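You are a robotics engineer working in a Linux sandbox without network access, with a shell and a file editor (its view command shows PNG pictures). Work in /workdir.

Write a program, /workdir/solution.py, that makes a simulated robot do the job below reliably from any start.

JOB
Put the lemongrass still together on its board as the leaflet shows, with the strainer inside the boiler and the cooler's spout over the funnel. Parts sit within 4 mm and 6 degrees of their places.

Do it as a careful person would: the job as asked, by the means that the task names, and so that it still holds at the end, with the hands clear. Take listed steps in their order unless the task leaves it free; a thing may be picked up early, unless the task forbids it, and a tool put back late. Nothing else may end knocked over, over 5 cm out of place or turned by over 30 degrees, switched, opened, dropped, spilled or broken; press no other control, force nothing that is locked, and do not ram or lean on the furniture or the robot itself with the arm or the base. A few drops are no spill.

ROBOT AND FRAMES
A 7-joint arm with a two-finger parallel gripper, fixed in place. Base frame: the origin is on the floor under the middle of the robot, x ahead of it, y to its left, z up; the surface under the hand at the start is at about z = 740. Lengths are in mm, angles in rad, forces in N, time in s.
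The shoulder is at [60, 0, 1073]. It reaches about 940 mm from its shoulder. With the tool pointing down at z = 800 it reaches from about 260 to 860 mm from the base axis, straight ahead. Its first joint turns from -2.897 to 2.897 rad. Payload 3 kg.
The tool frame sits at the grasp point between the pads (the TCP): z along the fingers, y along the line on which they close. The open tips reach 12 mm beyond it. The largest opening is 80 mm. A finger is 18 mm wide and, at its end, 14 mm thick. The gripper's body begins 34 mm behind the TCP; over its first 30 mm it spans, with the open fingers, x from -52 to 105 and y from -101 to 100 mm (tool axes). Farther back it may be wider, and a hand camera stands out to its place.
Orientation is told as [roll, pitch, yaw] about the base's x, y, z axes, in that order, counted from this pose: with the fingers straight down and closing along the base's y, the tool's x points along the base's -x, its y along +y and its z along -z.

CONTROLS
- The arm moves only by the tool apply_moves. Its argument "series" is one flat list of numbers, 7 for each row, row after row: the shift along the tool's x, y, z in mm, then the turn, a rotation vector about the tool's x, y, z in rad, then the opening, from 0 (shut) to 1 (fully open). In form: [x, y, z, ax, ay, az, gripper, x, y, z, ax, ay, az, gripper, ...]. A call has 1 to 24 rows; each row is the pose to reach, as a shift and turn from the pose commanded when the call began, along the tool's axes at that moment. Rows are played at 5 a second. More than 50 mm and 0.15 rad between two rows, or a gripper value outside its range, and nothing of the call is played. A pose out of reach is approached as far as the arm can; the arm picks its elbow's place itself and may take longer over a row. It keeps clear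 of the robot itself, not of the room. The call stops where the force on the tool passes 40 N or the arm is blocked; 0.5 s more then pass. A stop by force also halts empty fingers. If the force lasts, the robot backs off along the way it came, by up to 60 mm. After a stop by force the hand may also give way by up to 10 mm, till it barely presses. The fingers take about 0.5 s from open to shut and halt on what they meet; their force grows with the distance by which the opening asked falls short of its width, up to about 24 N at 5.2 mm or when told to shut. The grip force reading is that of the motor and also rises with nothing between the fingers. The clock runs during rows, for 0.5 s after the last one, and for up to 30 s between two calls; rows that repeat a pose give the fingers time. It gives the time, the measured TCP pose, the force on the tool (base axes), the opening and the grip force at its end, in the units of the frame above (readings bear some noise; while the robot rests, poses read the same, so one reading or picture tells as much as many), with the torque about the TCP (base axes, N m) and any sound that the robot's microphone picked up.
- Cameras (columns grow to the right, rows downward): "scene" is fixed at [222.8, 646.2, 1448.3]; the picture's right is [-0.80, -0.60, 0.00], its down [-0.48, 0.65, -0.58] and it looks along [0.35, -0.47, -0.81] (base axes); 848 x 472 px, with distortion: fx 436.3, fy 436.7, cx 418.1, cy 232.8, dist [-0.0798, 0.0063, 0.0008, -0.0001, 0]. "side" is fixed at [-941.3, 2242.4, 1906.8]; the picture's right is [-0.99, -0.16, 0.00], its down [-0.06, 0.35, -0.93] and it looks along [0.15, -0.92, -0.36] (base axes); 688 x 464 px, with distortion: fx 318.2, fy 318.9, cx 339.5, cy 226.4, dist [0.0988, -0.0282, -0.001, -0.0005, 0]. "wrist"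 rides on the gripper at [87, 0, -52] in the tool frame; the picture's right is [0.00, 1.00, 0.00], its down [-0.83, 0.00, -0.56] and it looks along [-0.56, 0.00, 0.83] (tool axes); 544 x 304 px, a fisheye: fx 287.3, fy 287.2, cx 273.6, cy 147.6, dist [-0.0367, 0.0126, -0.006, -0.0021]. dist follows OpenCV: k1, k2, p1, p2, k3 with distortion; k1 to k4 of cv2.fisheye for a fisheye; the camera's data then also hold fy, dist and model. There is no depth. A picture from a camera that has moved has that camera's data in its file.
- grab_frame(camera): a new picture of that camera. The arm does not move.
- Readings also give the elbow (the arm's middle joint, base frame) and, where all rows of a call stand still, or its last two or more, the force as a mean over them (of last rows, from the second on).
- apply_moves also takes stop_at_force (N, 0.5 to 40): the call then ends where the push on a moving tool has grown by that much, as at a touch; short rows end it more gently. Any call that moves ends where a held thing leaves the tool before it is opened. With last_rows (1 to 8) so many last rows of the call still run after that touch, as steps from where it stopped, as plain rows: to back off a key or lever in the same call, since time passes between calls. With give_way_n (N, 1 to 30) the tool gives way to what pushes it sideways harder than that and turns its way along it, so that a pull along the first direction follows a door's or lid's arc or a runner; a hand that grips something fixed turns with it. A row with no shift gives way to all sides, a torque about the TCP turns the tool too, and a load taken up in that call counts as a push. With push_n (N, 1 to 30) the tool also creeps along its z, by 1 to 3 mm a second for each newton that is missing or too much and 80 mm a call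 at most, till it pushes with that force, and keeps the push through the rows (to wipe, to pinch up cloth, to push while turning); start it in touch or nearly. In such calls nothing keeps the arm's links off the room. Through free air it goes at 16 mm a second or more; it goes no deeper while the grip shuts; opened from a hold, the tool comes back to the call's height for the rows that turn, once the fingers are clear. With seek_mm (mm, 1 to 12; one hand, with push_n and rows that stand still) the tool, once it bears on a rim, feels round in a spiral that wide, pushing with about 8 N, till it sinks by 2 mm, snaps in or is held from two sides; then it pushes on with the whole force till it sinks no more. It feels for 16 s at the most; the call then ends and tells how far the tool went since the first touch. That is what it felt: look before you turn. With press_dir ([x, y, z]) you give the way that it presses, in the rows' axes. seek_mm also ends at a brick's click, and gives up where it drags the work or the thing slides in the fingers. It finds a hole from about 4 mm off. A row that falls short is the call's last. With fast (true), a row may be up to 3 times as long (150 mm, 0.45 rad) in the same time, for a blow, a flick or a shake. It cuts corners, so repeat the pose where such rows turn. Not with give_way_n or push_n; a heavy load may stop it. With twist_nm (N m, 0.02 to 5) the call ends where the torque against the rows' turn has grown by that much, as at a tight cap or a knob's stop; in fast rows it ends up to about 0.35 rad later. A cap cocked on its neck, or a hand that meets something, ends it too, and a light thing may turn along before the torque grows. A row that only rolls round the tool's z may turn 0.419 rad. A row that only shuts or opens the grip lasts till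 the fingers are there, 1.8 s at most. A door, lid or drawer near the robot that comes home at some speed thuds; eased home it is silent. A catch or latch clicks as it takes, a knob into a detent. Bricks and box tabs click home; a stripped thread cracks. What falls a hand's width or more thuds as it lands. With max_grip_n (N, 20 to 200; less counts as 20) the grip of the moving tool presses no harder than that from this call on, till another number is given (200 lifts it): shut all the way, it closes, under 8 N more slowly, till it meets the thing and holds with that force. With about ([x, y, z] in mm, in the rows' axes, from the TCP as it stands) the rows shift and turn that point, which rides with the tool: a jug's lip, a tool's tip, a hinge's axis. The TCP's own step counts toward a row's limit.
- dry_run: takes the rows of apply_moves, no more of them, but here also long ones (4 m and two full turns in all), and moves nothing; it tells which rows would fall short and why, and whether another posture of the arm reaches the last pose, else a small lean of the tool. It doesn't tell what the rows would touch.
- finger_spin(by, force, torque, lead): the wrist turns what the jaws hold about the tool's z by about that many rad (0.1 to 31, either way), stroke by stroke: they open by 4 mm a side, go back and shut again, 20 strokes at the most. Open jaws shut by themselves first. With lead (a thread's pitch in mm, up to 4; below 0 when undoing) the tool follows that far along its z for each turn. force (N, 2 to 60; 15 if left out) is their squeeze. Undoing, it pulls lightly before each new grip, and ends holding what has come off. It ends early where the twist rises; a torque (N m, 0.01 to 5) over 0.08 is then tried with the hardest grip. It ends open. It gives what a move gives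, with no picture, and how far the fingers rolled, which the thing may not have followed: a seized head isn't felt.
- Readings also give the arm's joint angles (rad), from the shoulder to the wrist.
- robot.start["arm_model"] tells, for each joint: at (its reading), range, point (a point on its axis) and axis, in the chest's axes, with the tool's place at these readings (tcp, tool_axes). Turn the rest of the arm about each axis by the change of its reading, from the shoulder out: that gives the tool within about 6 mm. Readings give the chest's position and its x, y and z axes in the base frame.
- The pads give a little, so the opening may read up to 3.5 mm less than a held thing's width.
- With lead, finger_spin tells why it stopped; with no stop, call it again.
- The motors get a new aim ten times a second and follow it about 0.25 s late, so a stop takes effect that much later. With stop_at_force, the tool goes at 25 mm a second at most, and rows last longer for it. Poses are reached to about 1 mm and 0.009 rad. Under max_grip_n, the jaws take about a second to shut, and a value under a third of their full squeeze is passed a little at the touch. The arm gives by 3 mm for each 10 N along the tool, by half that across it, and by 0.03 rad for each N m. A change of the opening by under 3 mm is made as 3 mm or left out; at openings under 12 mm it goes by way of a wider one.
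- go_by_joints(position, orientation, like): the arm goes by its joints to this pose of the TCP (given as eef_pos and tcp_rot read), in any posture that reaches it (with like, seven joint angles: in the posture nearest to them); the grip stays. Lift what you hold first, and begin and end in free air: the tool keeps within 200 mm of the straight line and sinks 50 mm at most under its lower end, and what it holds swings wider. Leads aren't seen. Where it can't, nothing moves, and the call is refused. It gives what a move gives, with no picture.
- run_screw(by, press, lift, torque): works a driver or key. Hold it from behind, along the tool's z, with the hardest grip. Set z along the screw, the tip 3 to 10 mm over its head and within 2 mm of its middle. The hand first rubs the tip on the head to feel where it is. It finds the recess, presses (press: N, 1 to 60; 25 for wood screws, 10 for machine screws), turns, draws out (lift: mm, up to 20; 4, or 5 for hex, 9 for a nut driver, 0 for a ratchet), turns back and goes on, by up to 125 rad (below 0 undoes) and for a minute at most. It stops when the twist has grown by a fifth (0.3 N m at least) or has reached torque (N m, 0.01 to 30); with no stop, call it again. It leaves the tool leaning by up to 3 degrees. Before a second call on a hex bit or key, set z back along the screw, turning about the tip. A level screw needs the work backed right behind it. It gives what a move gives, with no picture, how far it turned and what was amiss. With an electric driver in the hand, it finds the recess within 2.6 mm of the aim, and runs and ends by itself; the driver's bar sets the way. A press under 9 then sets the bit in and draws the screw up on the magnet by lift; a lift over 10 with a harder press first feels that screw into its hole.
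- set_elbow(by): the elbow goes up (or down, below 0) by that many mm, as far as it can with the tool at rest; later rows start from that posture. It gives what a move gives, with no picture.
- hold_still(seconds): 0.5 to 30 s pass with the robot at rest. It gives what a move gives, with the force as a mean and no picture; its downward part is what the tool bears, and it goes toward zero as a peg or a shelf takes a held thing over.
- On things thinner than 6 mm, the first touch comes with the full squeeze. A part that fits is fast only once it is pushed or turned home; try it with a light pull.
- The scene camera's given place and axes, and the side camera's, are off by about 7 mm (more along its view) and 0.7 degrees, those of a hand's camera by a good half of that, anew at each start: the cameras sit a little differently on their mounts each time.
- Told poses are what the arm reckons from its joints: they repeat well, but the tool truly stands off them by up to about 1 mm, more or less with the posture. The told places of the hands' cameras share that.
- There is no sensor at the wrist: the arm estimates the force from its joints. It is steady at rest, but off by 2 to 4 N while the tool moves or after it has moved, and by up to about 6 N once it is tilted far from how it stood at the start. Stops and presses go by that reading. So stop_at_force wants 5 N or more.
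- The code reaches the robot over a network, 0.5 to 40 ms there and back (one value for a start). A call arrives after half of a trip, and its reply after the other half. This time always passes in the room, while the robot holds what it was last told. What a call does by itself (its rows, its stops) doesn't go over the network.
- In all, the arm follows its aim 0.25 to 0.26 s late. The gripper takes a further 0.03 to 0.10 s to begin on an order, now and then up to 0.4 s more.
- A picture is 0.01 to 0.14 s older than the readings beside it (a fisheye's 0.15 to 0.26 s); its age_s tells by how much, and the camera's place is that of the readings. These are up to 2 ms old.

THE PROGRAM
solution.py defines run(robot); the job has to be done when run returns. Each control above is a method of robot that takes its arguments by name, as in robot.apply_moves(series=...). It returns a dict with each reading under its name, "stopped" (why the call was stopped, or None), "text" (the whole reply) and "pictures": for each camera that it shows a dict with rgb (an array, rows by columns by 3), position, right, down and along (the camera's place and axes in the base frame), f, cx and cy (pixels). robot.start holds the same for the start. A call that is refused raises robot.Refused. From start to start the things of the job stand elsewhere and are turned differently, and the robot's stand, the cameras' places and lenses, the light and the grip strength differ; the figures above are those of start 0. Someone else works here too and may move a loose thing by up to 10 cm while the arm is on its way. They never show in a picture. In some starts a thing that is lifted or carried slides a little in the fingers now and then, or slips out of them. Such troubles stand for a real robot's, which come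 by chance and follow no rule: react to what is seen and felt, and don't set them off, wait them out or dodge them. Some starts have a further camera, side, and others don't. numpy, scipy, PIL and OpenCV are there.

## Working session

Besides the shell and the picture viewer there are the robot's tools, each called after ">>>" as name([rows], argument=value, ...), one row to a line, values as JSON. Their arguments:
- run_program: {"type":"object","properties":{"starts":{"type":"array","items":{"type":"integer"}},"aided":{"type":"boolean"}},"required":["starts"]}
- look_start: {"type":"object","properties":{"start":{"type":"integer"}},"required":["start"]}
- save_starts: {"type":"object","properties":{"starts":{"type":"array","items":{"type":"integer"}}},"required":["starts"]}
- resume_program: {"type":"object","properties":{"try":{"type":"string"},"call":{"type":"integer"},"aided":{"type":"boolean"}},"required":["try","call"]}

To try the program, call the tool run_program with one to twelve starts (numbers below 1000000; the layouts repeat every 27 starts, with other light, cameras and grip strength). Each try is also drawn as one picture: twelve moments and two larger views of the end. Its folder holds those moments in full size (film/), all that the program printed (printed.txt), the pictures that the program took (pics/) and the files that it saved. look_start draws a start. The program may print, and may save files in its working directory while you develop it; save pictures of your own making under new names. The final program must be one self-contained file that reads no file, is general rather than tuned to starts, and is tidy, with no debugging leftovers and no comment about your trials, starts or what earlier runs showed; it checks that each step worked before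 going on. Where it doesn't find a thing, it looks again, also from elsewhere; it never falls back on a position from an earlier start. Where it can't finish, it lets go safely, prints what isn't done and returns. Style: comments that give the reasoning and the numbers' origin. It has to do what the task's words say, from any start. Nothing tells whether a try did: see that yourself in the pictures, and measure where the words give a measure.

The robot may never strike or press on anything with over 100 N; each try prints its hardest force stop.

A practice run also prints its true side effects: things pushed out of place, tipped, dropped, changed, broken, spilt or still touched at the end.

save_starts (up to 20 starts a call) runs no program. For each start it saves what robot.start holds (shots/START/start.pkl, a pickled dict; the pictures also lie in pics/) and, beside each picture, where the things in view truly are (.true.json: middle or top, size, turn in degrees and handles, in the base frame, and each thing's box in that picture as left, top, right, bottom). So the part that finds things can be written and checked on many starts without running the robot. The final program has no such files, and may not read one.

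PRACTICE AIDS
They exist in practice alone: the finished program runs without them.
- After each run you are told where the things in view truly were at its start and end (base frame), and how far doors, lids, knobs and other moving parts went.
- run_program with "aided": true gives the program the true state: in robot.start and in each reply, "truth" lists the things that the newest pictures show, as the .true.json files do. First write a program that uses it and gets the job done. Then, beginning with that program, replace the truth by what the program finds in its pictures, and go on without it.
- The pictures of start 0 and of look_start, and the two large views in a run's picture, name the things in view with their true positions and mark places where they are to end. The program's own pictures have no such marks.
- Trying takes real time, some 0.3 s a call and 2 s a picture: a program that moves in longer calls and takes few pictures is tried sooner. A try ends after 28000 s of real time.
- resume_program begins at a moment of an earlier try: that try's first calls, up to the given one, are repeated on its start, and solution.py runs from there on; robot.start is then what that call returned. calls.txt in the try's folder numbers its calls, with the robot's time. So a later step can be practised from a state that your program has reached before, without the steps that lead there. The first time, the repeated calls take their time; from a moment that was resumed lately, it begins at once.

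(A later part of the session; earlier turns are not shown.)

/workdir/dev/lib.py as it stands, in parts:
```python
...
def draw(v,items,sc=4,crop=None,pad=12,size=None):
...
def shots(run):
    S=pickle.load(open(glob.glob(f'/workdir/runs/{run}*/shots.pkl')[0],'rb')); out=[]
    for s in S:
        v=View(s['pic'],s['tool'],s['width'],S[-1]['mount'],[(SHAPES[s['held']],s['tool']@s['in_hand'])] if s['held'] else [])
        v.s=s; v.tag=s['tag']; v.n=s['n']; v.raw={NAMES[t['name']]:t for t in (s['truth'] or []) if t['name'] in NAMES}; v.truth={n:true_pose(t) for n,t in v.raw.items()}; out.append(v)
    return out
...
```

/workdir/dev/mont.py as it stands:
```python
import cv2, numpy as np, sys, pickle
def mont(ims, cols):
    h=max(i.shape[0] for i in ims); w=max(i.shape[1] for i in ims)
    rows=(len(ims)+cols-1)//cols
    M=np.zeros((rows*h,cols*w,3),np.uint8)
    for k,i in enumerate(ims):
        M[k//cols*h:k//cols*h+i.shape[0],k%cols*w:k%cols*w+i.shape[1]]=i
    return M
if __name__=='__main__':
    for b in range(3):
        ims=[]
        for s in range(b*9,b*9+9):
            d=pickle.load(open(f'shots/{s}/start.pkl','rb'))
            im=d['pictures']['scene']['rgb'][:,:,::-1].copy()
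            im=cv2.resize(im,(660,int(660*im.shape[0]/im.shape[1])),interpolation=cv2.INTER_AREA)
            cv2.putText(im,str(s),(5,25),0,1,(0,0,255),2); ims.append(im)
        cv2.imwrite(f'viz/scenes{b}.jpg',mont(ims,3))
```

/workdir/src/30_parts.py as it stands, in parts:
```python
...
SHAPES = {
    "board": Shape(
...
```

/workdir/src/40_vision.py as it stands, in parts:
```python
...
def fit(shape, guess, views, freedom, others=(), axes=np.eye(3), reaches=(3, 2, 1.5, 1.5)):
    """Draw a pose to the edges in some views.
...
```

View /workdir/viz/a.jpg

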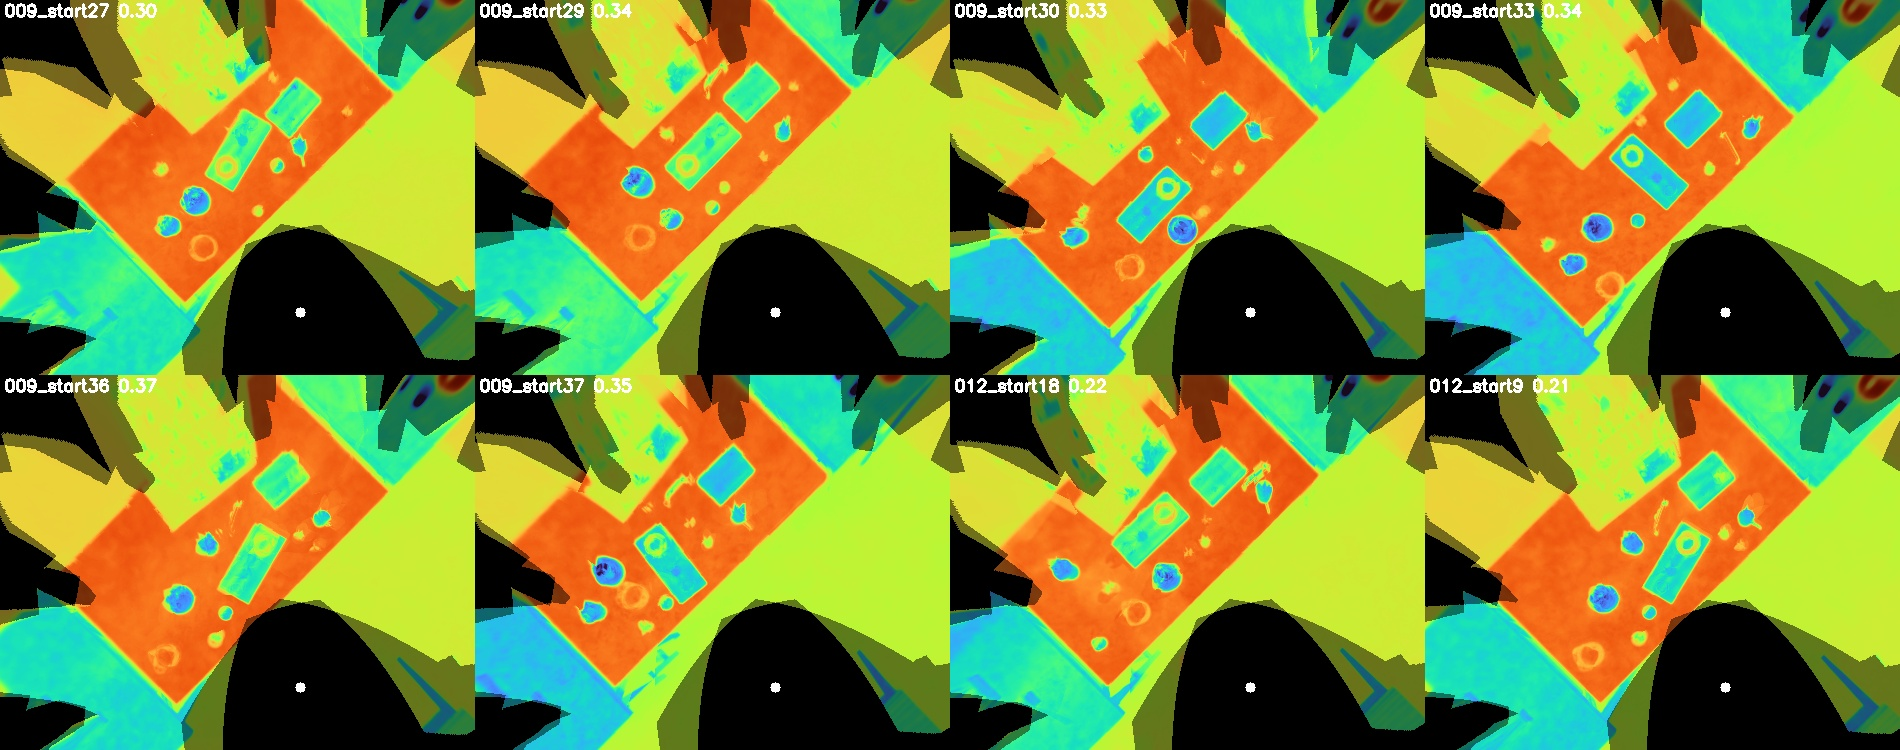

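```bash
cd /workdir/dev; python3 - <<'E'
from lib import *
ims=[]
for run in ('012_start7','012_start13'):
    V=shots(run); 
    for v in (V[7],V[8]):
        P=v.truth['leaflet']; ims.append(draw(v,[(SHAPES['leaflet'],P,[]),(SHAPES['block'],v.s['at'].get('block',V[12].s['at']['block']),[])],sc=0.88,crop=[0,0,544,304]))
top=mont(ims,4)
ims=[]
for run,tag,ks in (('012_start18','thermometer',(1,)),('012_start7','thermometer',(0,1)),('012_start7','pipe',(0,1)),('012_start18','strainer',(1,)),('012_start7','funnel',(1,)),('012_start7','bottle',(0,))):
    V=[v for v in shots(run) if v.tag==tag]
    for k in ks:
        v=V[k]; P=fit(SHAPES[tag],V[1].s['at'][tag],V[:2],[2,2,0,0,0,0.02*(tag=='pipe')])[0]
        ims.append(draw(v,[(SHAPES[tag],P,[])],size=470))
b=mont(ims,4); W=max(top.shape[1],b.shape[1]); pad=lambda i:np.pad(i,((0,0),(0,W-i.shape[1]),(0,0)))
cv2.imwrite('/workdir/viz/a.jpg',np.vstack([pad(top),pad(b)]))
E
```

```text
Traceback (most recent call last):
  File "<stdin>", line 6, in <module>
KeyError: 'leaflet'
```

View /workdir/viz/a.jpg

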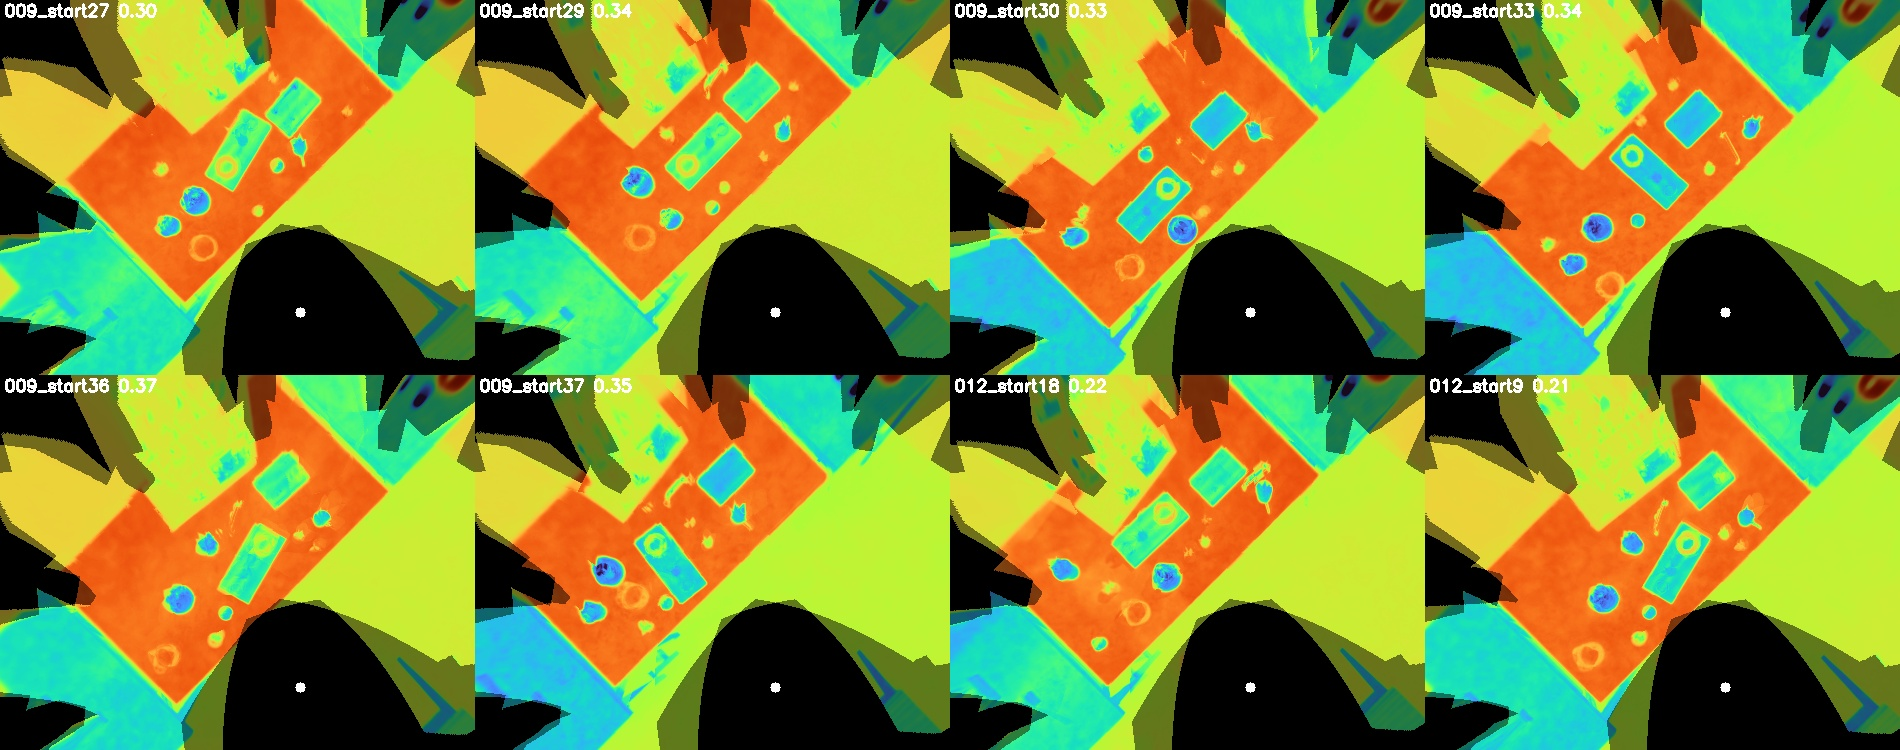

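```bash
cd /workdir && ls && wc -l src/*.py dev/*.py && cat src/10_head.py src/20_shapes.py src/30_parts.py
```

```text
dev
pics
runs
shots
solution.py
src
start0
viz
   12 src/10_head.py
  206 src/20_shapes.py
   53 src/30_parts.py
  174 src/40_vision.py
  160 src/50_arm.py
  114 src/60_plan.py
   96 src/70_scene.py
   77 src/80_job.py
   54 dev/base.py
   32 dev/calib_sift.py
   19 dev/cam.py
   10 dev/crops.py
   89 dev/explore1.py
   87 dev/explore2.py
   34 dev/layouts.py
   48 dev/lib.py
   54 dev/measure.py
   17 dev/mont.py
   21 dev/mosaic.py
   31 dev/side.py
   11 dev/slides.py
   59 dev/t_aided.py
   25 dev/t_arm.py
   16 dev/why.py
 1499 total
import collections
import functools

import cv2
import numpy as np
from scipy import ndimage
from scipy.spatial.transform import Rotation, Slerp

TABLE = 740.0
# A finger's sections from tip to root: tool z, half width in x, inner and outer face beyond the opening.
FINGER = [(12, 9, 0, 14), (-9, 10, 0, 15), (-12, 10, 6, 18), (-34, 12, 10, 27)]
ROOM = 25.0

# ----------------------------------------------------------------------------
# Geometry.  A pose is a 4 x 4 matrix; lengths are in mm.
# ----------------------------------------------------------------------------

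UP = np.array([0.0, 0.0, 1.0])


def unit(v):
    return v / (np.linalg.norm(v, axis=-1, keepdims=True) + 1e-12)


def dot(first, second):
    return (first * second).sum(-1)


def turn(vector):
    return Rotation.from_rotvec(vector).as_matrix()


def about(axis, angle):
    """The turn (or a stack of turns) about the x, y or z axis."""
    return turn(np.multiply.outer(angle, np.eye(3)[axis]))


def pose(position=(0, 0, 0), axes=np.eye(3)):
    matrix = np.zeros(np.broadcast_shapes(np.shape(position)[:-1], np.shape(axes)[:-2]) + (4, 4))
    matrix[..., :3, :3], matrix[..., :3, 3], matrix[..., 3, 3] = axes, position, 1.0
    return matrix


def upright(x, y, z, yaw=0.0):
    return pose((x, y, z), about(2, yaw))


def inverse(matrix):
    return pose(-matrix[:3, :3].T @ matrix[:3, 3], matrix[:3, :3].T)


def carry(matrix, points):
    return np.asarray(points, float) @ matrix[:3, :3].T + matrix[:3, 3]


def shifted(matrix, shift):
    return pose(matrix[..., :3, 3] + shift, matrix[..., :3, :3])


def apart(first, second):
    """Distance and angle between poses."""
    trace = (first[..., :3, :3] * second[..., :3, :3]).sum((-2, -1))
    return np.linalg.norm(first[..., :3, 3] - second[..., :3, 3], axis=-1), np.arccos(np.clip((trace - 1) / 2, -1, 1))


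def heading(matrix):
    return np.arctan2(matrix[1, 0], matrix[0, 0])


def lean(matrix):
    return np.arccos(np.clip(matrix[2, 2], -1, 1))


def wrap(angle):
    return (angle + np.pi) % (2 * np.pi) - np.pi


def to_segments(points, starts, ends):
    """Distance from each point to the nearest of some line segments."""
    along = ends - starts
    offset = points[..., None, :] - starts
    share = np.clip((offset * along).sum(-1) / (along * along).sum(-1), 0, 1)
    return np.linalg.norm(offset - share[..., None] * along, axis=-1).min(-1)


# Each solid tells how far points are from it (negative inside) and which
# edges, as points with their directions, an eye at some place could see.

class Turned:
    """A solid of revolution; its outline (radius, height) runs up the outside."""

    CELL, BORDER = 0.5, 12.0
    CREASE = np.radians(42)  # gentler bends are shaded smoothly and show no line

    def __init__(self, outline, at=0.0):
        self.outline = np.array(outline, float)
        self.at = np.array([at, 0.0, 0.0])
        self.step = np.roll(self.outline, -1, 0) - self.outline
        self.normal = unit(self.step[:, ::-1] * [1, -1])
        before = np.roll(self.step, 1, 0)
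        self.bend = wrap(np.arctan2(*self.step.T[::-1]) - np.arctan2(*before.T[::-1]))
        self.low = np.array([0.0, self.outline[:, 1].min() - self.BORDER])
        self.high = self.outline.max(0) + self.BORDER
        grid = np.stack(np.meshgrid(*(np.arange(a, b + 1, self.CELL) for a, b in zip(self.low, self.high)),
                                    indexing="ij"), -1)
        walls = (self.outline[:, 0] > 0) | (self.step[:, 0] != 0)
        starts, ends = self.outline[walls], (self.outline + self.step)[walls]
        r, z = grid[..., :1], grid[..., 1:] + 1e-6
        crossing = starts[:, 0] + (z - starts[:, 1]) * (ends - starts)[:, 0] / ((ends - starts)[:, 1] + 1e-9)
        inside = (((starts[:, 1] > z) != (ends[:, 1] > z)) & (r < crossing)).sum(-1) % 2
        self.table = to_segments(grid, starts, ends) * (1 - 2 * inside)

    def distance(self, points):
        local = points - self.at
        flat = np.stack([np.hypot(local[..., 0], local[..., 1]), local[..., 2]], -1)
        near = np.clip(flat, self.low, self.high)
        cell = np.rint((near - self.low) / self.CELL).astype(int)
        return np.hypot(*np.moveaxis(flat - near, -1, 0)) + self.table[cell[..., 0], cell[..., 1]]

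    def edges(self, eye, spacing):
        x, y, height = eye - self.at
        away, bearing = np.hypot(x, y) + 1e-6, np.arctan2(y, x)
        points, directions = [], []
        for k, (r, z) in enumerate(self.outline):
            if r > 0:  # the circle through this corner: a crease, or part of the silhouette
                angle = bearing + np.linspace(0, 2 * np.pi, max(10, int(2 * np.pi * r / spacing)), endpoint=False)
                sight = np.stack([away * np.cos(angle - bearing) - r, np.full(len(angle), height - z)], -1)
                faces = sight @ self.normal[[k - 1, k]].T > 0
                shown = faces.any(1) if abs(self.bend[k]) > self.CREASE else faces[:, 0] != faces[:, 1]
                angle = angle[shown if self.bend[k] > 0 else shown & faces.all(1)]
                points.append(np.stack([r * np.cos(angle), r * np.sin(angle), np.full(len(angle), z)], -1))
                directions.append(np.stack([-np.sin(angle), np.cos(angle), 0 * angle], -1))
            out, up = self.normal[k]
            grazing = (out * r + up * (z - height)) / (out * away) if out > 0.05 else 2
            if abs(grazing) < 1:  # the two lines along which the eye grazes this wall
                count = max(1, int(np.linalg.norm(self.step[k]) / spacing))
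                line = self.outline[k] + (np.arange(count)[:, None] + 0.5) / count * self.step[k]
                for angle in bearing + np.arccos(grazing) * np.array([-1, 1]):
                    axes = np.array([[np.cos(angle), np.sin(angle), 0], UP])
                    points.append(line @ axes)
                    directions.append(np.tile(unit(self.step[k]) @ axes, (count, 1)))
        return np.vstack(points) + self.at, np.vstack(directions)


class Tube:
    """A round bar along a line of points (x, z) in the part's middle plane."""

    def __init__(self, line, radius):
        self.line, self.radius = np.insert(np.array(line, float), 1, 0.0, axis=1), radius

    def distance(self, points):
        return to_segments(points, self.line[:-1], self.line[1:]) - self.radius

    def edges(self, eye, spacing):
        middles, directions = along_lines(self.line[:-1], self.line[1:], spacing)
        side = self.radius * unit(np.cross(directions, middles - eye))
        return np.vstack([middles + side, middles - side]), np.vstack([directions, directions])


class Slab:
    """A box of the given size about a pose."""

    def __init__(self, size, place):
        self.half, self.place = np.array(size) / 2, place

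    def distance(self, points):
        beyond = np.abs(carry(inverse(self.place), points)) - self.half
        return np.linalg.norm(np.maximum(beyond, 0), axis=-1) + np.minimum(beyond.max(-1), 0)

    def edges(self, eye, spacing):
        top = self.half * [[-1, -1, 1], [1, -1, 1], [1, 1, 1], [-1, 1, 1]]
        corners = carry(self.place, np.vstack([top, top * [1, 1, -1]]))
        return along_lines(corners, corners[[1, 2, 3, 0, 5, 6, 7, 4]], 2 * spacing)


def along_lines(starts, ends, spacing):
    points, directions = [], []
    for start, end in zip(starts, ends):
        count = max(1, int(np.linalg.norm(end - start) / spacing))
        points.append(start + (np.arange(count)[:, None] + 0.5) / count * (end - start))
        directions.append(np.tile(unit(end - start), (count, 1)))
    return np.vstack(points), np.vstack(directions)


class Shape:
    """Solids in a thing's own frame, whose origin is at its foot."""

    def __init__(self, *solids):
        self.solids = solids
        eyes = 500 * np.array([[1, 0, 0], [-1, 0, 0], [0, 1, 0], [0, -1, 0], [0.1, 0, 1], [0.1, 0, -1]])
        self.skin = np.vstack([solid.edges(eye, 8.0)[0] for solid in solids for eye in eyes])
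        self.middle = (self.skin.min(0) + self.skin.max(0)) / 2
        self.radius = np.linalg.norm(self.skin - self.middle, axis=1).max()
        self.top = self.skin[:, 2].max()

    def distance(self, points):
        return np.min([solid.distance(points) for solid in self.solids], axis=0)

    def hides(self, points, eye, slack=0.5):
        """Which of the points this shape hides from the eye (all in its own frame)."""
        way = unit(eye - points)
        nearest = ((self.middle - points) * way).sum(1)
        passes = np.linalg.norm(points + nearest[:, None] * way - self.middle, axis=1) < self.radius
        gone = np.maximum(1.5, nearest - self.radius)
        end = np.minimum(nearest + self.radius, np.linalg.norm(eye - points, axis=1))
        hidden = np.zeros(len(points), bool)
        active = np.flatnonzero(passes & (gone < end))
        while len(active):  # each ray strides on by the room that it has
            room = self.distance(points[active] + gone[active, None] * way[active])
            hidden[active] = room < -slack
            gone[active] += np.maximum(room, 1.5)
            active = active[~hidden[active] & (gone[active] < end[active])]
        return hidden

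    def edges(self, eye, spacing):
        points, directions = (np.vstack(part) for part in zip(*(s.edges(eye, spacing) for s in self.solids)))
        shown = ~self.hides(points, eye)
        return points[shown], directions[shown]

# ----------------------------------------------------------------------------
# The kit.  Outlines are (radius, height), measured on the parts from pictures.
# ----------------------------------------------------------------------------

HEARTH, PILLAR, COASTER = -85.0, 40.0, 112.0  # along the board: steel ring, cooler's cup, brass ring
LEG, SOCKET = 62.5, -40.7                     # along the pipe: its legs, the thermometer's socket

SHAPES = {
    "board": Shape(
        Slab((300, 130, 18), pose((0, 0, 9))),
        Turned([(27, 18), (43.5, 18), (42.4, 24), (27, 24)], HEARTH),
        Turned([(0, 18), (22, 18), (14, 28), (14, 95), (32.4, 95), (32.5, 117.6), (29.4, 117.6), (28.2, 116.2),
                (28.2, 99.5), (0, 99.5)], PILLAR),
        Turned([(21.5, 18), (25, 18), (25, 23), (21.5, 23)], COASTER)),
    "lamp": Shape(Turned([(0, 0), (24.7, 0), (24.8, 20.3), (19, 23.6), (9, 23.6), (9, 28.5), (3, 28.5), (3, 35), (0, 35)])),
    "stand": Shape(Turned([(45, 0), (48, 0), (48, 48), (45, 48)])),
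    "boiler": Shape(Turned([(0, 0), (40.8, 0), (52.3, 11.5), (56, 27.8), (51.3, 43.3), (45, 50), (30, 57.6), (34, 57.6),
                            (34, 61.6), (27.6, 61.6), (27.5, 80), (24.5, 80), (24.5, 3), (0, 3)])),
    "strainer": Shape(Turned([(0, 0), (20, 0), (22.5, 3), (22.5, 39.5), (27, 39.5), (27, 42), (6, 42), (6, 62),
                              (0, 62)])),
    "dome": Shape(Turned([(0, 0), (33, 0), (32.6, 19), (38.5, 26.8), (41.2, 38), (37.4, 48.5), (26.4, 56.5), (12, 62.8),
                          (12, 82), (8.5, 82), (6.7, 80), (6.7, 66), (0, 66)])),
    "bottle": Shape(Turned([(0, 0), (19.5, 0), (19.5, 32.7), (17, 37.6), (14, 39.7), (9.3, 40.7), (9.5, 58), (6.4, 58),
                            (5.5, 56.5), (5.5, 30), (0, 30)])),
    "funnel": Shape(Turned([(0, 0), (3.6, 0), (3.6, 13), (20, 28), (20, 37), (16.8, 37), (16.8, 28), (6.5, 18),
                            (0, 18)])),
    "cooler": Shape(Turned([(0, 0), (26.8, 0), (26.8, 84), (24, 88.5), (12, 88.5), (12, 103), (8.5, 103), (6.8, 101),
                            (6.8, 88), (0, 88)]),
                    Tube([(26, 13), (68, 11), (72, 5)], 2.5)),
    "pipe": Shape(Tube([(-LEG, 3), (-LEG, 31), (-60, 36.5), (-54, 39), (54, 33), (60, 30.5), (LEG, 25), (LEG, 3)], 5.7),
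                  Turned([(0, 33.5), (8, 33.5), (8, 58), (5, 58), (3.8, 56.5), (3.8, 44), (0, 44)], SOCKET)),
    "thermometer": Shape(Turned([(0, 0), (2.6, 0), (2.6, 20), (18, 20), (18, 32), (0, 32)])),
    "block": Shape(Slab((190, 130, 17), pose((0, 0, 8.5)))),
    "leaflet": Shape(Slab((420, 297, 2), pose((0, -29, 133), turn([np.radians(63), 0, 0])))),
}

# on: what the part rests on.  seat: where its foot is in that thing's frame.
# rise: how far above its seat it is clear of all that it enters, with some 12 mm to spare.
# holds: where the fingers take it (height of the TCP, width, distance from its axis), best first.
Part = collections.namedtuple("Part", "on seat rise round holds")
PARTS = {  # in the leaflet's order
    "lamp": Part("board", (HEARTH, 0, 18), 22, True, [(23, 49.5, 0)]),
    "stand": Part("board", (HEARTH, 0, 18), 48, True, [(42, 3, 46.5)]),
    "boiler": Part("stand", (0, 0, 41), 24, True, [(76.5, 55, 0)]),
    "strainer": Part("boiler", (0, 0, 40), 54, True, [(57.5, 12, 0)]),
    "dome": Part("boiler", (0, 0, 62), 54, True, [(77.5, 24, 0)]),
    "bottle": Part("board", (COASTER, 0, 18), 22, True, [(56, 19, 0), (63, 19, 0)]),
    "funnel": Part("bottle", (0, 0, 43), 30, True, [(34, 40, 0)]),
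    "cooler": Part("board", (PILLAR, 0, 100), 32, False, [(74, 53.6, 0), (102.5, 24, 0)]),
    "pipe": Part("dome", (LEG, 0, 68), 30, False, [(35, 11.4, 0), (59, 16, 0)]),
    "thermometer": Part("pipe", (SOCKET, 0, 46), 27, True, [(31, 36, 0)]),
}
```

```bash
cd /workdir && cat src/40_vision.py src/50_arm.py
```

```text
# ----------------------------------------------------------------------------
# Pictures of the wrist camera, and fitting shapes to their edges.
# ----------------------------------------------------------------------------

def sample(image, pixels):
    """The image's values at any array of (column, row) places."""
    flat = pixels.reshape(-1, 2).astype(np.float32)
    padded = np.resize(flat, (-(-len(flat) // 512) or 1, 512, 2)) if len(flat) else np.zeros((1, 1, 2), np.float32)
    values = cv2.remap(image, padded, None, cv2.INTER_LINEAR)
    return values.reshape(-1, *image.shape[2:])[:len(flat)].reshape(*pixels.shape[:-1], *image.shape[2:])


class View:
    """One picture.  `mount` is shared by all views: how the camera truly sits."""

    def __init__(self, picture, tool, opening, mount, load=()):
        self.rgb = picture["rgb"].astype(np.float32)
        left, _, right = np.linalg.svd(np.array([picture[k] for k in ("right", "down", "along")]).T)
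        self.told = pose(picture["position"], left @ right)
        self.focal = np.array([picture["f"], picture["fy"]])
        self.centre = np.array([picture["cx"], picture["cy"]])
        self.bend = np.append(np.array(picture["dist"])[::-1], 1.0)
        self.tool, self.mount, self.load = tool, mount, list(load)
        self.free = self.unobstructed(opening)

    @property
    def camera(self):
        return self.told @ self.mount

    def lens(self, local):
        """Pixels of points in the camera's frame (OpenCV's fisheye model)."""
        across = np.hypot(local[..., 0], local[..., 1]) + 1e-9
        angle = np.arctan2(across, local[..., 2])
        reach = angle * np.polyval(self.bend, np.minimum(angle, 1.2) ** 2)
        return local[..., :2] * (reach / across)[..., None] * self.focal + self.centre

    def project(self, points):
        return self.lens(carry(inverse(self.camera), points))

    def unobstructed(self, opening):
        """1 where the picture shows the room, 0 on the fingers and the dark corners."""
        rows, columns = self.rgb.shape[:2]
        free = np.zeros((rows, columns), np.uint8)
        cv2.circle(free, tuple(int(c) for c in self.centre), int(self.focal[0] * 1.0), 1, -1)
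        for side in (-1, 1):
            for near, far in zip(FINGER, FINGER[1:]):
                corners = [(x * half, side * (opening / 2 + y), z)
                           for z, half, *ys in (near, far) for x in (-1, 1) for y in ys]
                hull = cv2.convexHull(self.project(carry(self.tool, corners)).astype(np.int32))
                cv2.fillConvexPoly(free, hull, 0)
        return cv2.erode(free, np.ones((7, 7), np.uint8), borderValue=0).astype(np.float32)

    def grain(self):
        """Per pixel, the doubled direction of the edge there, of length up to 1."""
        smooth = cv2.GaussianBlur(self.rgb, (0, 0), 0.7)
        dx, dy = (cv2.Sobel(smooth, cv2.CV_32F, k, 1 - k) / 8 for k in (1, 0))
        xx, yy, xy = (dx * dx).sum(-1), (dy * dy).sum(-1), (dx * dy).sum(-1)
        return np.dstack([xx - yy, 2 * xy]) * (self.free / (xx + yy + 8.0 ** 2))[..., None]

    def outline(self, shape, place, others=(), pitch=3.0):
        """The shape's visible edge points (own frame), their pixels and normals."""
        eye = carry(inverse(place), self.camera[:3, 3])
        spacing = pitch * np.linalg.norm(eye - shape.middle) / self.focal[0]
        points, directions = shape.edges(eye, spacing)
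        world = carry(place, points)
        pixels = self.project(world)
        tangent = self.project(carry(place, points + directions)) - pixels
        keep = (sample(self.free, pixels) > 0.99) & (np.linalg.norm(tangent, axis=1) > 0.3 * pitch / spacing)
        for other, where in [*others, *self.load]:
            if other is shape:
                continue
            back = inverse(where)
            keep[keep] = ~other.hides(carry(back, world[keep]), carry(back, self.camera[:3, 3]), slack=-0.7)
        return points[keep], pixels[keep], unit(tangent[keep][:, ::-1] * [1, -1])

    def agreement(self, pixels, normals):
        """Near 1 where the picture has an edge with that normal, 0 on average elsewhere."""
        doubled = np.stack([normals[..., 0] ** 2 - normals[..., 1] ** 2, 2 * normals[..., 0] * normals[..., 1]], -1)
        return (sample(self.grain, pixels) * doubled).sum(-1)

    def edge_near(self, pixels, normals, reach):
        """How far along each normal the likeliest edge lies, and how clear it is (0 to 1)."""
        steps = np.arange(-reach - 1.0, reach + 1.01, 0.25)
        across = pixels[:, None] + steps[:, None] * normals[:, None]
        along = normals[:, None, ::-1] * [1, -1]
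        colours = sum(sample(self.rgb, across + k * along) for k in (-1, 0, 1)) / 3
        slope = np.linalg.norm(colours[:, 6:] - colours[:, :-6], axis=-1) / 1.5
        before, here, after, steps = slope[:, :-2], slope[:, 1:-1], slope[:, 2:], steps[4:-4]
        merit = np.where((here >= before) & (here > after), np.sqrt(here), 0) * np.exp(-(steps / reach) ** 2)
        best = np.arange(len(pixels)), merit.argmax(1)
        before, here, after = before[best], here[best], after[best]
        fine = 0.125 * (after - before) / np.maximum(2 * here - before - after, 1e-6)
        return steps[best[1]] + np.clip(fine, -0.2, 0.2), np.clip((here - 5) / 15, 0, 1) * (merit[best] > 0)


def nudged(matrix, change, pivot):
    """A pose shifted by change[:3] and turned by change[3:] about a pivot, in the base frame."""
    spin = turn(change[3:])
    return pose(pivot + spin @ (matrix[:3, 3] - pivot) + change[:3], spin @ matrix[:3, :3])


def edge_equations(view, shape, place, others, reach, pivot, axes=np.eye(3)):
    """Weighted rows of a least-squares step: by the thing's pose, by the camera's mount, and the gaps."""
    points, pixels, normals = view.outline(shape, place, others)
    gap, clear = view.edge_near(pixels, normals, reach)
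    world = carry(place, points)
    local = carry(inverse(view.camera), world)
    by_local = np.stack([((view.lens(local + 0.1 * axis) - pixels) * normals).sum(1) / 0.1 for axis in np.eye(3)], 1)
    by_world = by_local @ view.camera[:3, :3].T
    by_pose = np.hstack([by_world @ axes, np.cross(world - pivot, by_world) @ axes])
    by_mount = -np.hstack([by_local, np.cross(local, by_local)])
    # Neighbouring points err alike, so a long outline counts for less than its points' number.
    weight = np.sqrt(clear / (1 + (gap / (0.3 * reach)) ** 2) / (0.4 ** 2 + 0.08 ** 2 * len(gap)))
    hits = clear * (np.abs(gap) < 0.8)
    return by_pose * weight[:, None], by_mount * weight[:, None], gap * weight, hits


def fit(shape, guess, views, freedom, others=(), axes=np.eye(3), reaches=(3, 2, 1.5, 1.5)):
    """Draw a pose to the edges in some views.

    freedom: how far the guess may be off, along and about the three axes.
    Returns the pose and the share of the outline that lies on edges.
    """
    place, total = guess, np.zeros(6)
    prior = np.diag(1 / np.maximum(freedom, 1e-6))
    for reach in reaches:
        pivot = carry(place, shape.middle)
        rows, _, gaps, hits = (np.concatenate(part) for part in zip(
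            *(edge_equations(view, shape, place, others, reach, pivot, axes) for view in views)))
        change = np.linalg.lstsq(np.vstack([rows, prior]), np.append(gaps, -prior @ total), rcond=None)[0]
        total += change
        place = nudged(place, np.append(axes @ change[:3], axes @ change[3:]), pivot)
    return place, hits.sum() / (len(hits) + 10)


def slide(shape, guess, views, span, step, others=(), axes=np.eye(3)[:2]):
    """The shift of a pose, within a span along two axes, that fits the edges best, and its score."""
    line = np.arange(-span, span + 0.01, step)
    shifts = np.stack(np.meshgrid(line, line), -1).reshape(-1, 2)
    score, count = np.zeros(len(shifts)), 0
    for view in views:
        points, pixels, normals = view.outline(shape, guess, others, pitch=4.0)
        world = carry(guess, points)
        slopes = np.stack([view.project(world + axis) - pixels for axis in axes])
        score += view.agreement(pixels + np.tensordot(shifts, slopes, 1), normals).sum(1)
        count += len(points)
    best = score.argmax()
    return shifted(guess, shifts[best] @ axes), score[best] / (count + 10)


def calibrate(sightings, mount):
    """Find the camera's true seat from things seen in several views; changes mount in place.

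    sightings: lists [shape, pose, views, others, freedom]; the poses are improved too.
    """
    total = np.zeros((len(sightings) + 1, 6))
    freedom = np.array([s[4] for s in sightings] + [[4, 4, 4, 0.01, 0.01, 0.01]])  # the maker's tolerance
    prior = np.diag(1 / np.maximum(freedom.ravel(), 1e-6))
    for reach in (5, 4, 3, 2, 1.5, 1.5):
        rows, gaps = [prior], [-prior @ total.ravel()]
        for k, (shape, place, views, others, _) in enumerate(sightings):
            for view in views:
                by_pose, by_mount, gap, _ = edge_equations(view, shape, place, others, reach, place[:3, 3])
                row = np.zeros((len(gap), total.size))
                row[:, 6 * k:6 * k + 6], row[:, -6:] = by_pose, by_mount
                rows.append(row)
                gaps.append(gap)
        change = np.linalg.lstsq(np.vstack(rows), np.concatenate(gaps), rcond=None)[0].reshape(-1, 6)
        total += change
        for sighting, step in zip(sightings, change):
            sighting[1] = nudged(sighting[1], step, sighting[1][:3, 3])
        mount[:] = mount @ pose(change[-1, :3], turn(change[-1, 3:]))

# ----------------------------------------------------------------------------
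# The arm: where it reaches, what room it needs, and moving it.
# ----------------------------------------------------------------------------

# From robot.start["arm_model"]: the links' lengths, and the wrist's place behind and beside the TCP.
SHOULDER = np.array([60.0, 0.0, 1073.0])
UPPER_ARM, FOREARM, WRIST_BACK, WRIST_ASIDE = 326.6, 392.8, 207.0, 88.0
FOREARM_KINK = 0.21                   # between the forearm's own axis and the line from elbow to wrist
HANGING = np.diag([-1.0, 1.0, -1.0])  # the tool's axes at zero roll, pitch and yaw

Posture = collections.namedtuple("Posture", "elbow wrist left roll spare")


def tool_axes(roll, pitch, yaw):
    return about(2, yaw) @ about(1, pitch) @ about(0, roll) @ HANGING


def tool_angles(tool):
    return Rotation.from_matrix(tool[:3, :3] @ HANGING).as_euler("xyz")


def posture(tools):
    """Roughly how the arm stands for a stack of tool poses; spare is below 0 where it should not go."""
    along = tools[:, :3, 2]
    flange = tools[:, :3, 3] - SHOULDER - WRIST_BACK * along
    outward = unit(flange - dot(flange, along)[:, None] * along)
    wrist = flange - WRIST_ASIDE * outward
    span, way = np.linalg.norm(wrist, axis=1), unit(wrist)
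    # The arm's plane settles between the upright one and the one that holds the tool's axis.
    left = unit(np.cross(outward, along) + unit(np.cross(UP, way)))
    corner = np.arccos(np.clip((span ** 2 + FOREARM ** 2 - UPPER_ARM ** 2) / (2 * span * FOREARM), -1, 1))
    elbow = wrist + FOREARM * (np.sin(corner)[:, None] * np.cross(way, left) - np.cos(corner)[:, None] * way)
    bend = np.arctan2(dot(way, outward), dot(way, along)) - corner - FOREARM_KINK
    roll = wrap(np.arctan2(dot(outward, tools[:, :3, 1]), -dot(outward, tools[:, :3, 0])) + np.pi / 4) - np.pi / 4
    # The true limits are a span of 212 to 719 mm, a bend from -0.58 and a roll of -3.65 to 2.08.
    spare = np.min([(712 - span) / 80, (span - 235) / 120, bend, roll + 3.45, 1.88 - roll], axis=0)
    return Posture(SHOULDER + elbow, SHOULDER + wrist, left, roll, spare)


def straight(start, end, count=40):
    share = np.linspace(0, 1, count)[:, None]
    spin = Rotation.from_matrix(end[:3, :3] @ start[:3, :3].T).as_rotvec()
    return pose(start[:3, 3] + share * (end - start)[:3, 3], turn(share * spin) @ start[:3, :3])


def swung(start, end, count=60):
    """A way round the shoulder on which the last joint turns evenly, so that it stays in range."""
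    ends = []
    for tool, last_joint in zip((start, end), posture(np.array([start, end])).roll):
        x, y, z = tool[:3, 3] - WRIST_BACK * tool[:3, 2] - SHOULDER
        roll, pitch, yaw = tool_angles(tool)
        guess = np.arctan2(y, x) - last_joint
        ends.append([np.arctan2(y, x), np.hypot(x, y), z, roll, pitch, guess + wrap(yaw - guess)])
    bearing, radius, height, *angles = np.linspace(*ends, count).T
    axes = tool_axes(*angles)
    flange = SHOULDER + np.stack([radius * np.cos(bearing), radius * np.sin(bearing), height], 1)
    return pose(flange + WRIST_BACK * axes[:, :, 2], axes)


def balls(low, high, radius):
    """Balls (x, y, z, radius) that fill a box."""
    lines = [np.linspace(a + radius, b - radius, int(np.ceil((b - a - 2 * radius) / (1.3 * radius))) + 1)
             if b - a > 2 * radius else [(a + b) / 2] for a, b in zip(low, high)]
    return np.stack(np.meshgrid(*lines, [radius]), -1).reshape(-1, 4)


# The hand in the tool's frame, measured from pictures of it.
HAND_BALLS = np.vstack([
    balls((-22, -102, -52), (22, 102, -34), 9),     # the body's face
    balls((-28, -102, -85), (28, 102, -50), 17),
    balls((-32, -104, -125), (32, 104, -70), 27),
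    balls((-56, -18, -86), (-28, 18, -45), 10),     # the box on its back
    balls((78, -18, -88), (115, 18, -49), 10),      # the camera
    balls((30, -14, -104), (90, 14, -68), 14),      # and its stalk
    balls((-70, -70, -160), (70, 70, -112), 24),    # the flange
    balls((-50, -50, -300), (50, 50, -130), 50)])


def finger_balls(opening):
    sections = np.vstack([np.linspace(a, b, 3) for a, b in zip(FINGER, FINGER[1:])])
    return np.array([(x * half, side * (opening / 2 + y), z, 0) for z, half, *ys in sections
                     for x in (-1, 0, 1) for y in ys for side in (-1, 1)])


def gaps(centres, radii, things):
    """For each row of balls, the least distance to the table and to things (shape, pose)."""
    least = np.minimum(centres[..., 2] - TABLE - radii, 60.0)
    for shape, place in things:
        near = ((centres - carry(place, shape.middle)) ** 2).sum(-1) < (shape.radius + radii + 40) ** 2
        if near.any():
            distance = shape.distance(carry(inverse(place), centres[near])) - np.broadcast_to(radii, near.shape)[near]
            least[near] = np.minimum(least[near], distance)
    return least.min(-1)


def riding_gaps(tools, riders, things):
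    """Gaps of balls that ride with each of a stack of poses."""
    return gaps(riders[:, :3] @ tools[:, :3, :3].transpose(0, 2, 1) + tools[:, None, :3, 3], riders[:, 3], things)


def arm_gaps(tools, things):
    """Gaps of the hand's body, the wrist and the forearm, whose flank runs along its left."""
    arm = posture(tools)
    forearm = np.linspace(arm.elbow, arm.wrist, 8, axis=1)
    flank = forearm[:, 4:] + 70 * arm.left[:, None]
    return np.minimum(riding_gaps(tools, HAND_BALLS, things), gaps(np.hstack([forearm, flank]), 62.0, things))


class Arm:
    """Plays paths of tool poses, and keeps the newest readings."""

    def __init__(self, robot):
        self.robot, self.opening = robot, 80.0
        self.read(robot.start)

    def read(self, reply):
        self.tool = pose(reply["eef_pos"], tool_axes(*reply["tcp_rot"]))
        self.width, self.joints = reply["width"], np.array(reply["joint angles"])
        self.force, self.stopped = np.array(reply["contact_force"]), reply["stopped"]

    def play(self, tools, **options):
        """One call.  Its rows count from the measured pose, which also makes up for a steady sag."""
        steps = inverse(self.tool) @ tools
        rows = np.column_stack([steps[:, :3, 3], Rotation.from_matrix(steps[:, :3, :3]).as_rotvec(),
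                                np.full(len(steps), self.opening / 80)])
        self.read(self.robot.apply_moves(series=rows.ravel().tolist(), **options))
        off, turned = apart(self.tool, tools[-1])
        return not self.stopped and off < 4 and turned < 0.04

    def follow(self, path, stride=28.0, **options):
        """Go along a path, easing in and out so that nothing held is jerked; True if it got there."""
        lengths, angles = apart(path[1:], path[:-1])
        progress = np.append(0, np.cumsum(np.maximum(lengths / stride, angles / 0.08) + 1e-6))
        calls = int(progress[-1] // 21) + 1
        share = np.linspace(0, 1, int(progress[-1] / calls) + 3)[1:]
        eased = np.append(share * share * (3 - 2 * share), 1.0)  # the last row twice, to settle
        for call in range(calls):
            marks = np.minimum((call + eased) / calls * progress[-1], progress[-1])
            places = np.stack([np.interp(marks, progress, line) for line in path[:, :3, 3].T], 1)
            axes = Slerp(progress, Rotation.from_matrix(path[:, :3, :3]))(marks).as_matrix()
            if not self.play(pose(places, axes), **options):
                return False
        return True

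    def slide_to(self, tool, **options):
        return self.follow(straight(self.tool, tool), **options)

    def creep_to(self, tool, stride, force):
        """Go slowly and stop at a touch; True if there was none."""
        while True:
            rows = int(apart(self.tool, tool)[0] / stride) + 1
            if not self.play(straight(self.tool, tool, rows + 1)[1:25], stop_at_force=force):
                return False
            if rows <= 24:
                return True

    def set_fingers(self, opening):
        self.opening = float(np.clip(opening, 0, 80))
        self.play(np.array([self.tool] * 3))
```

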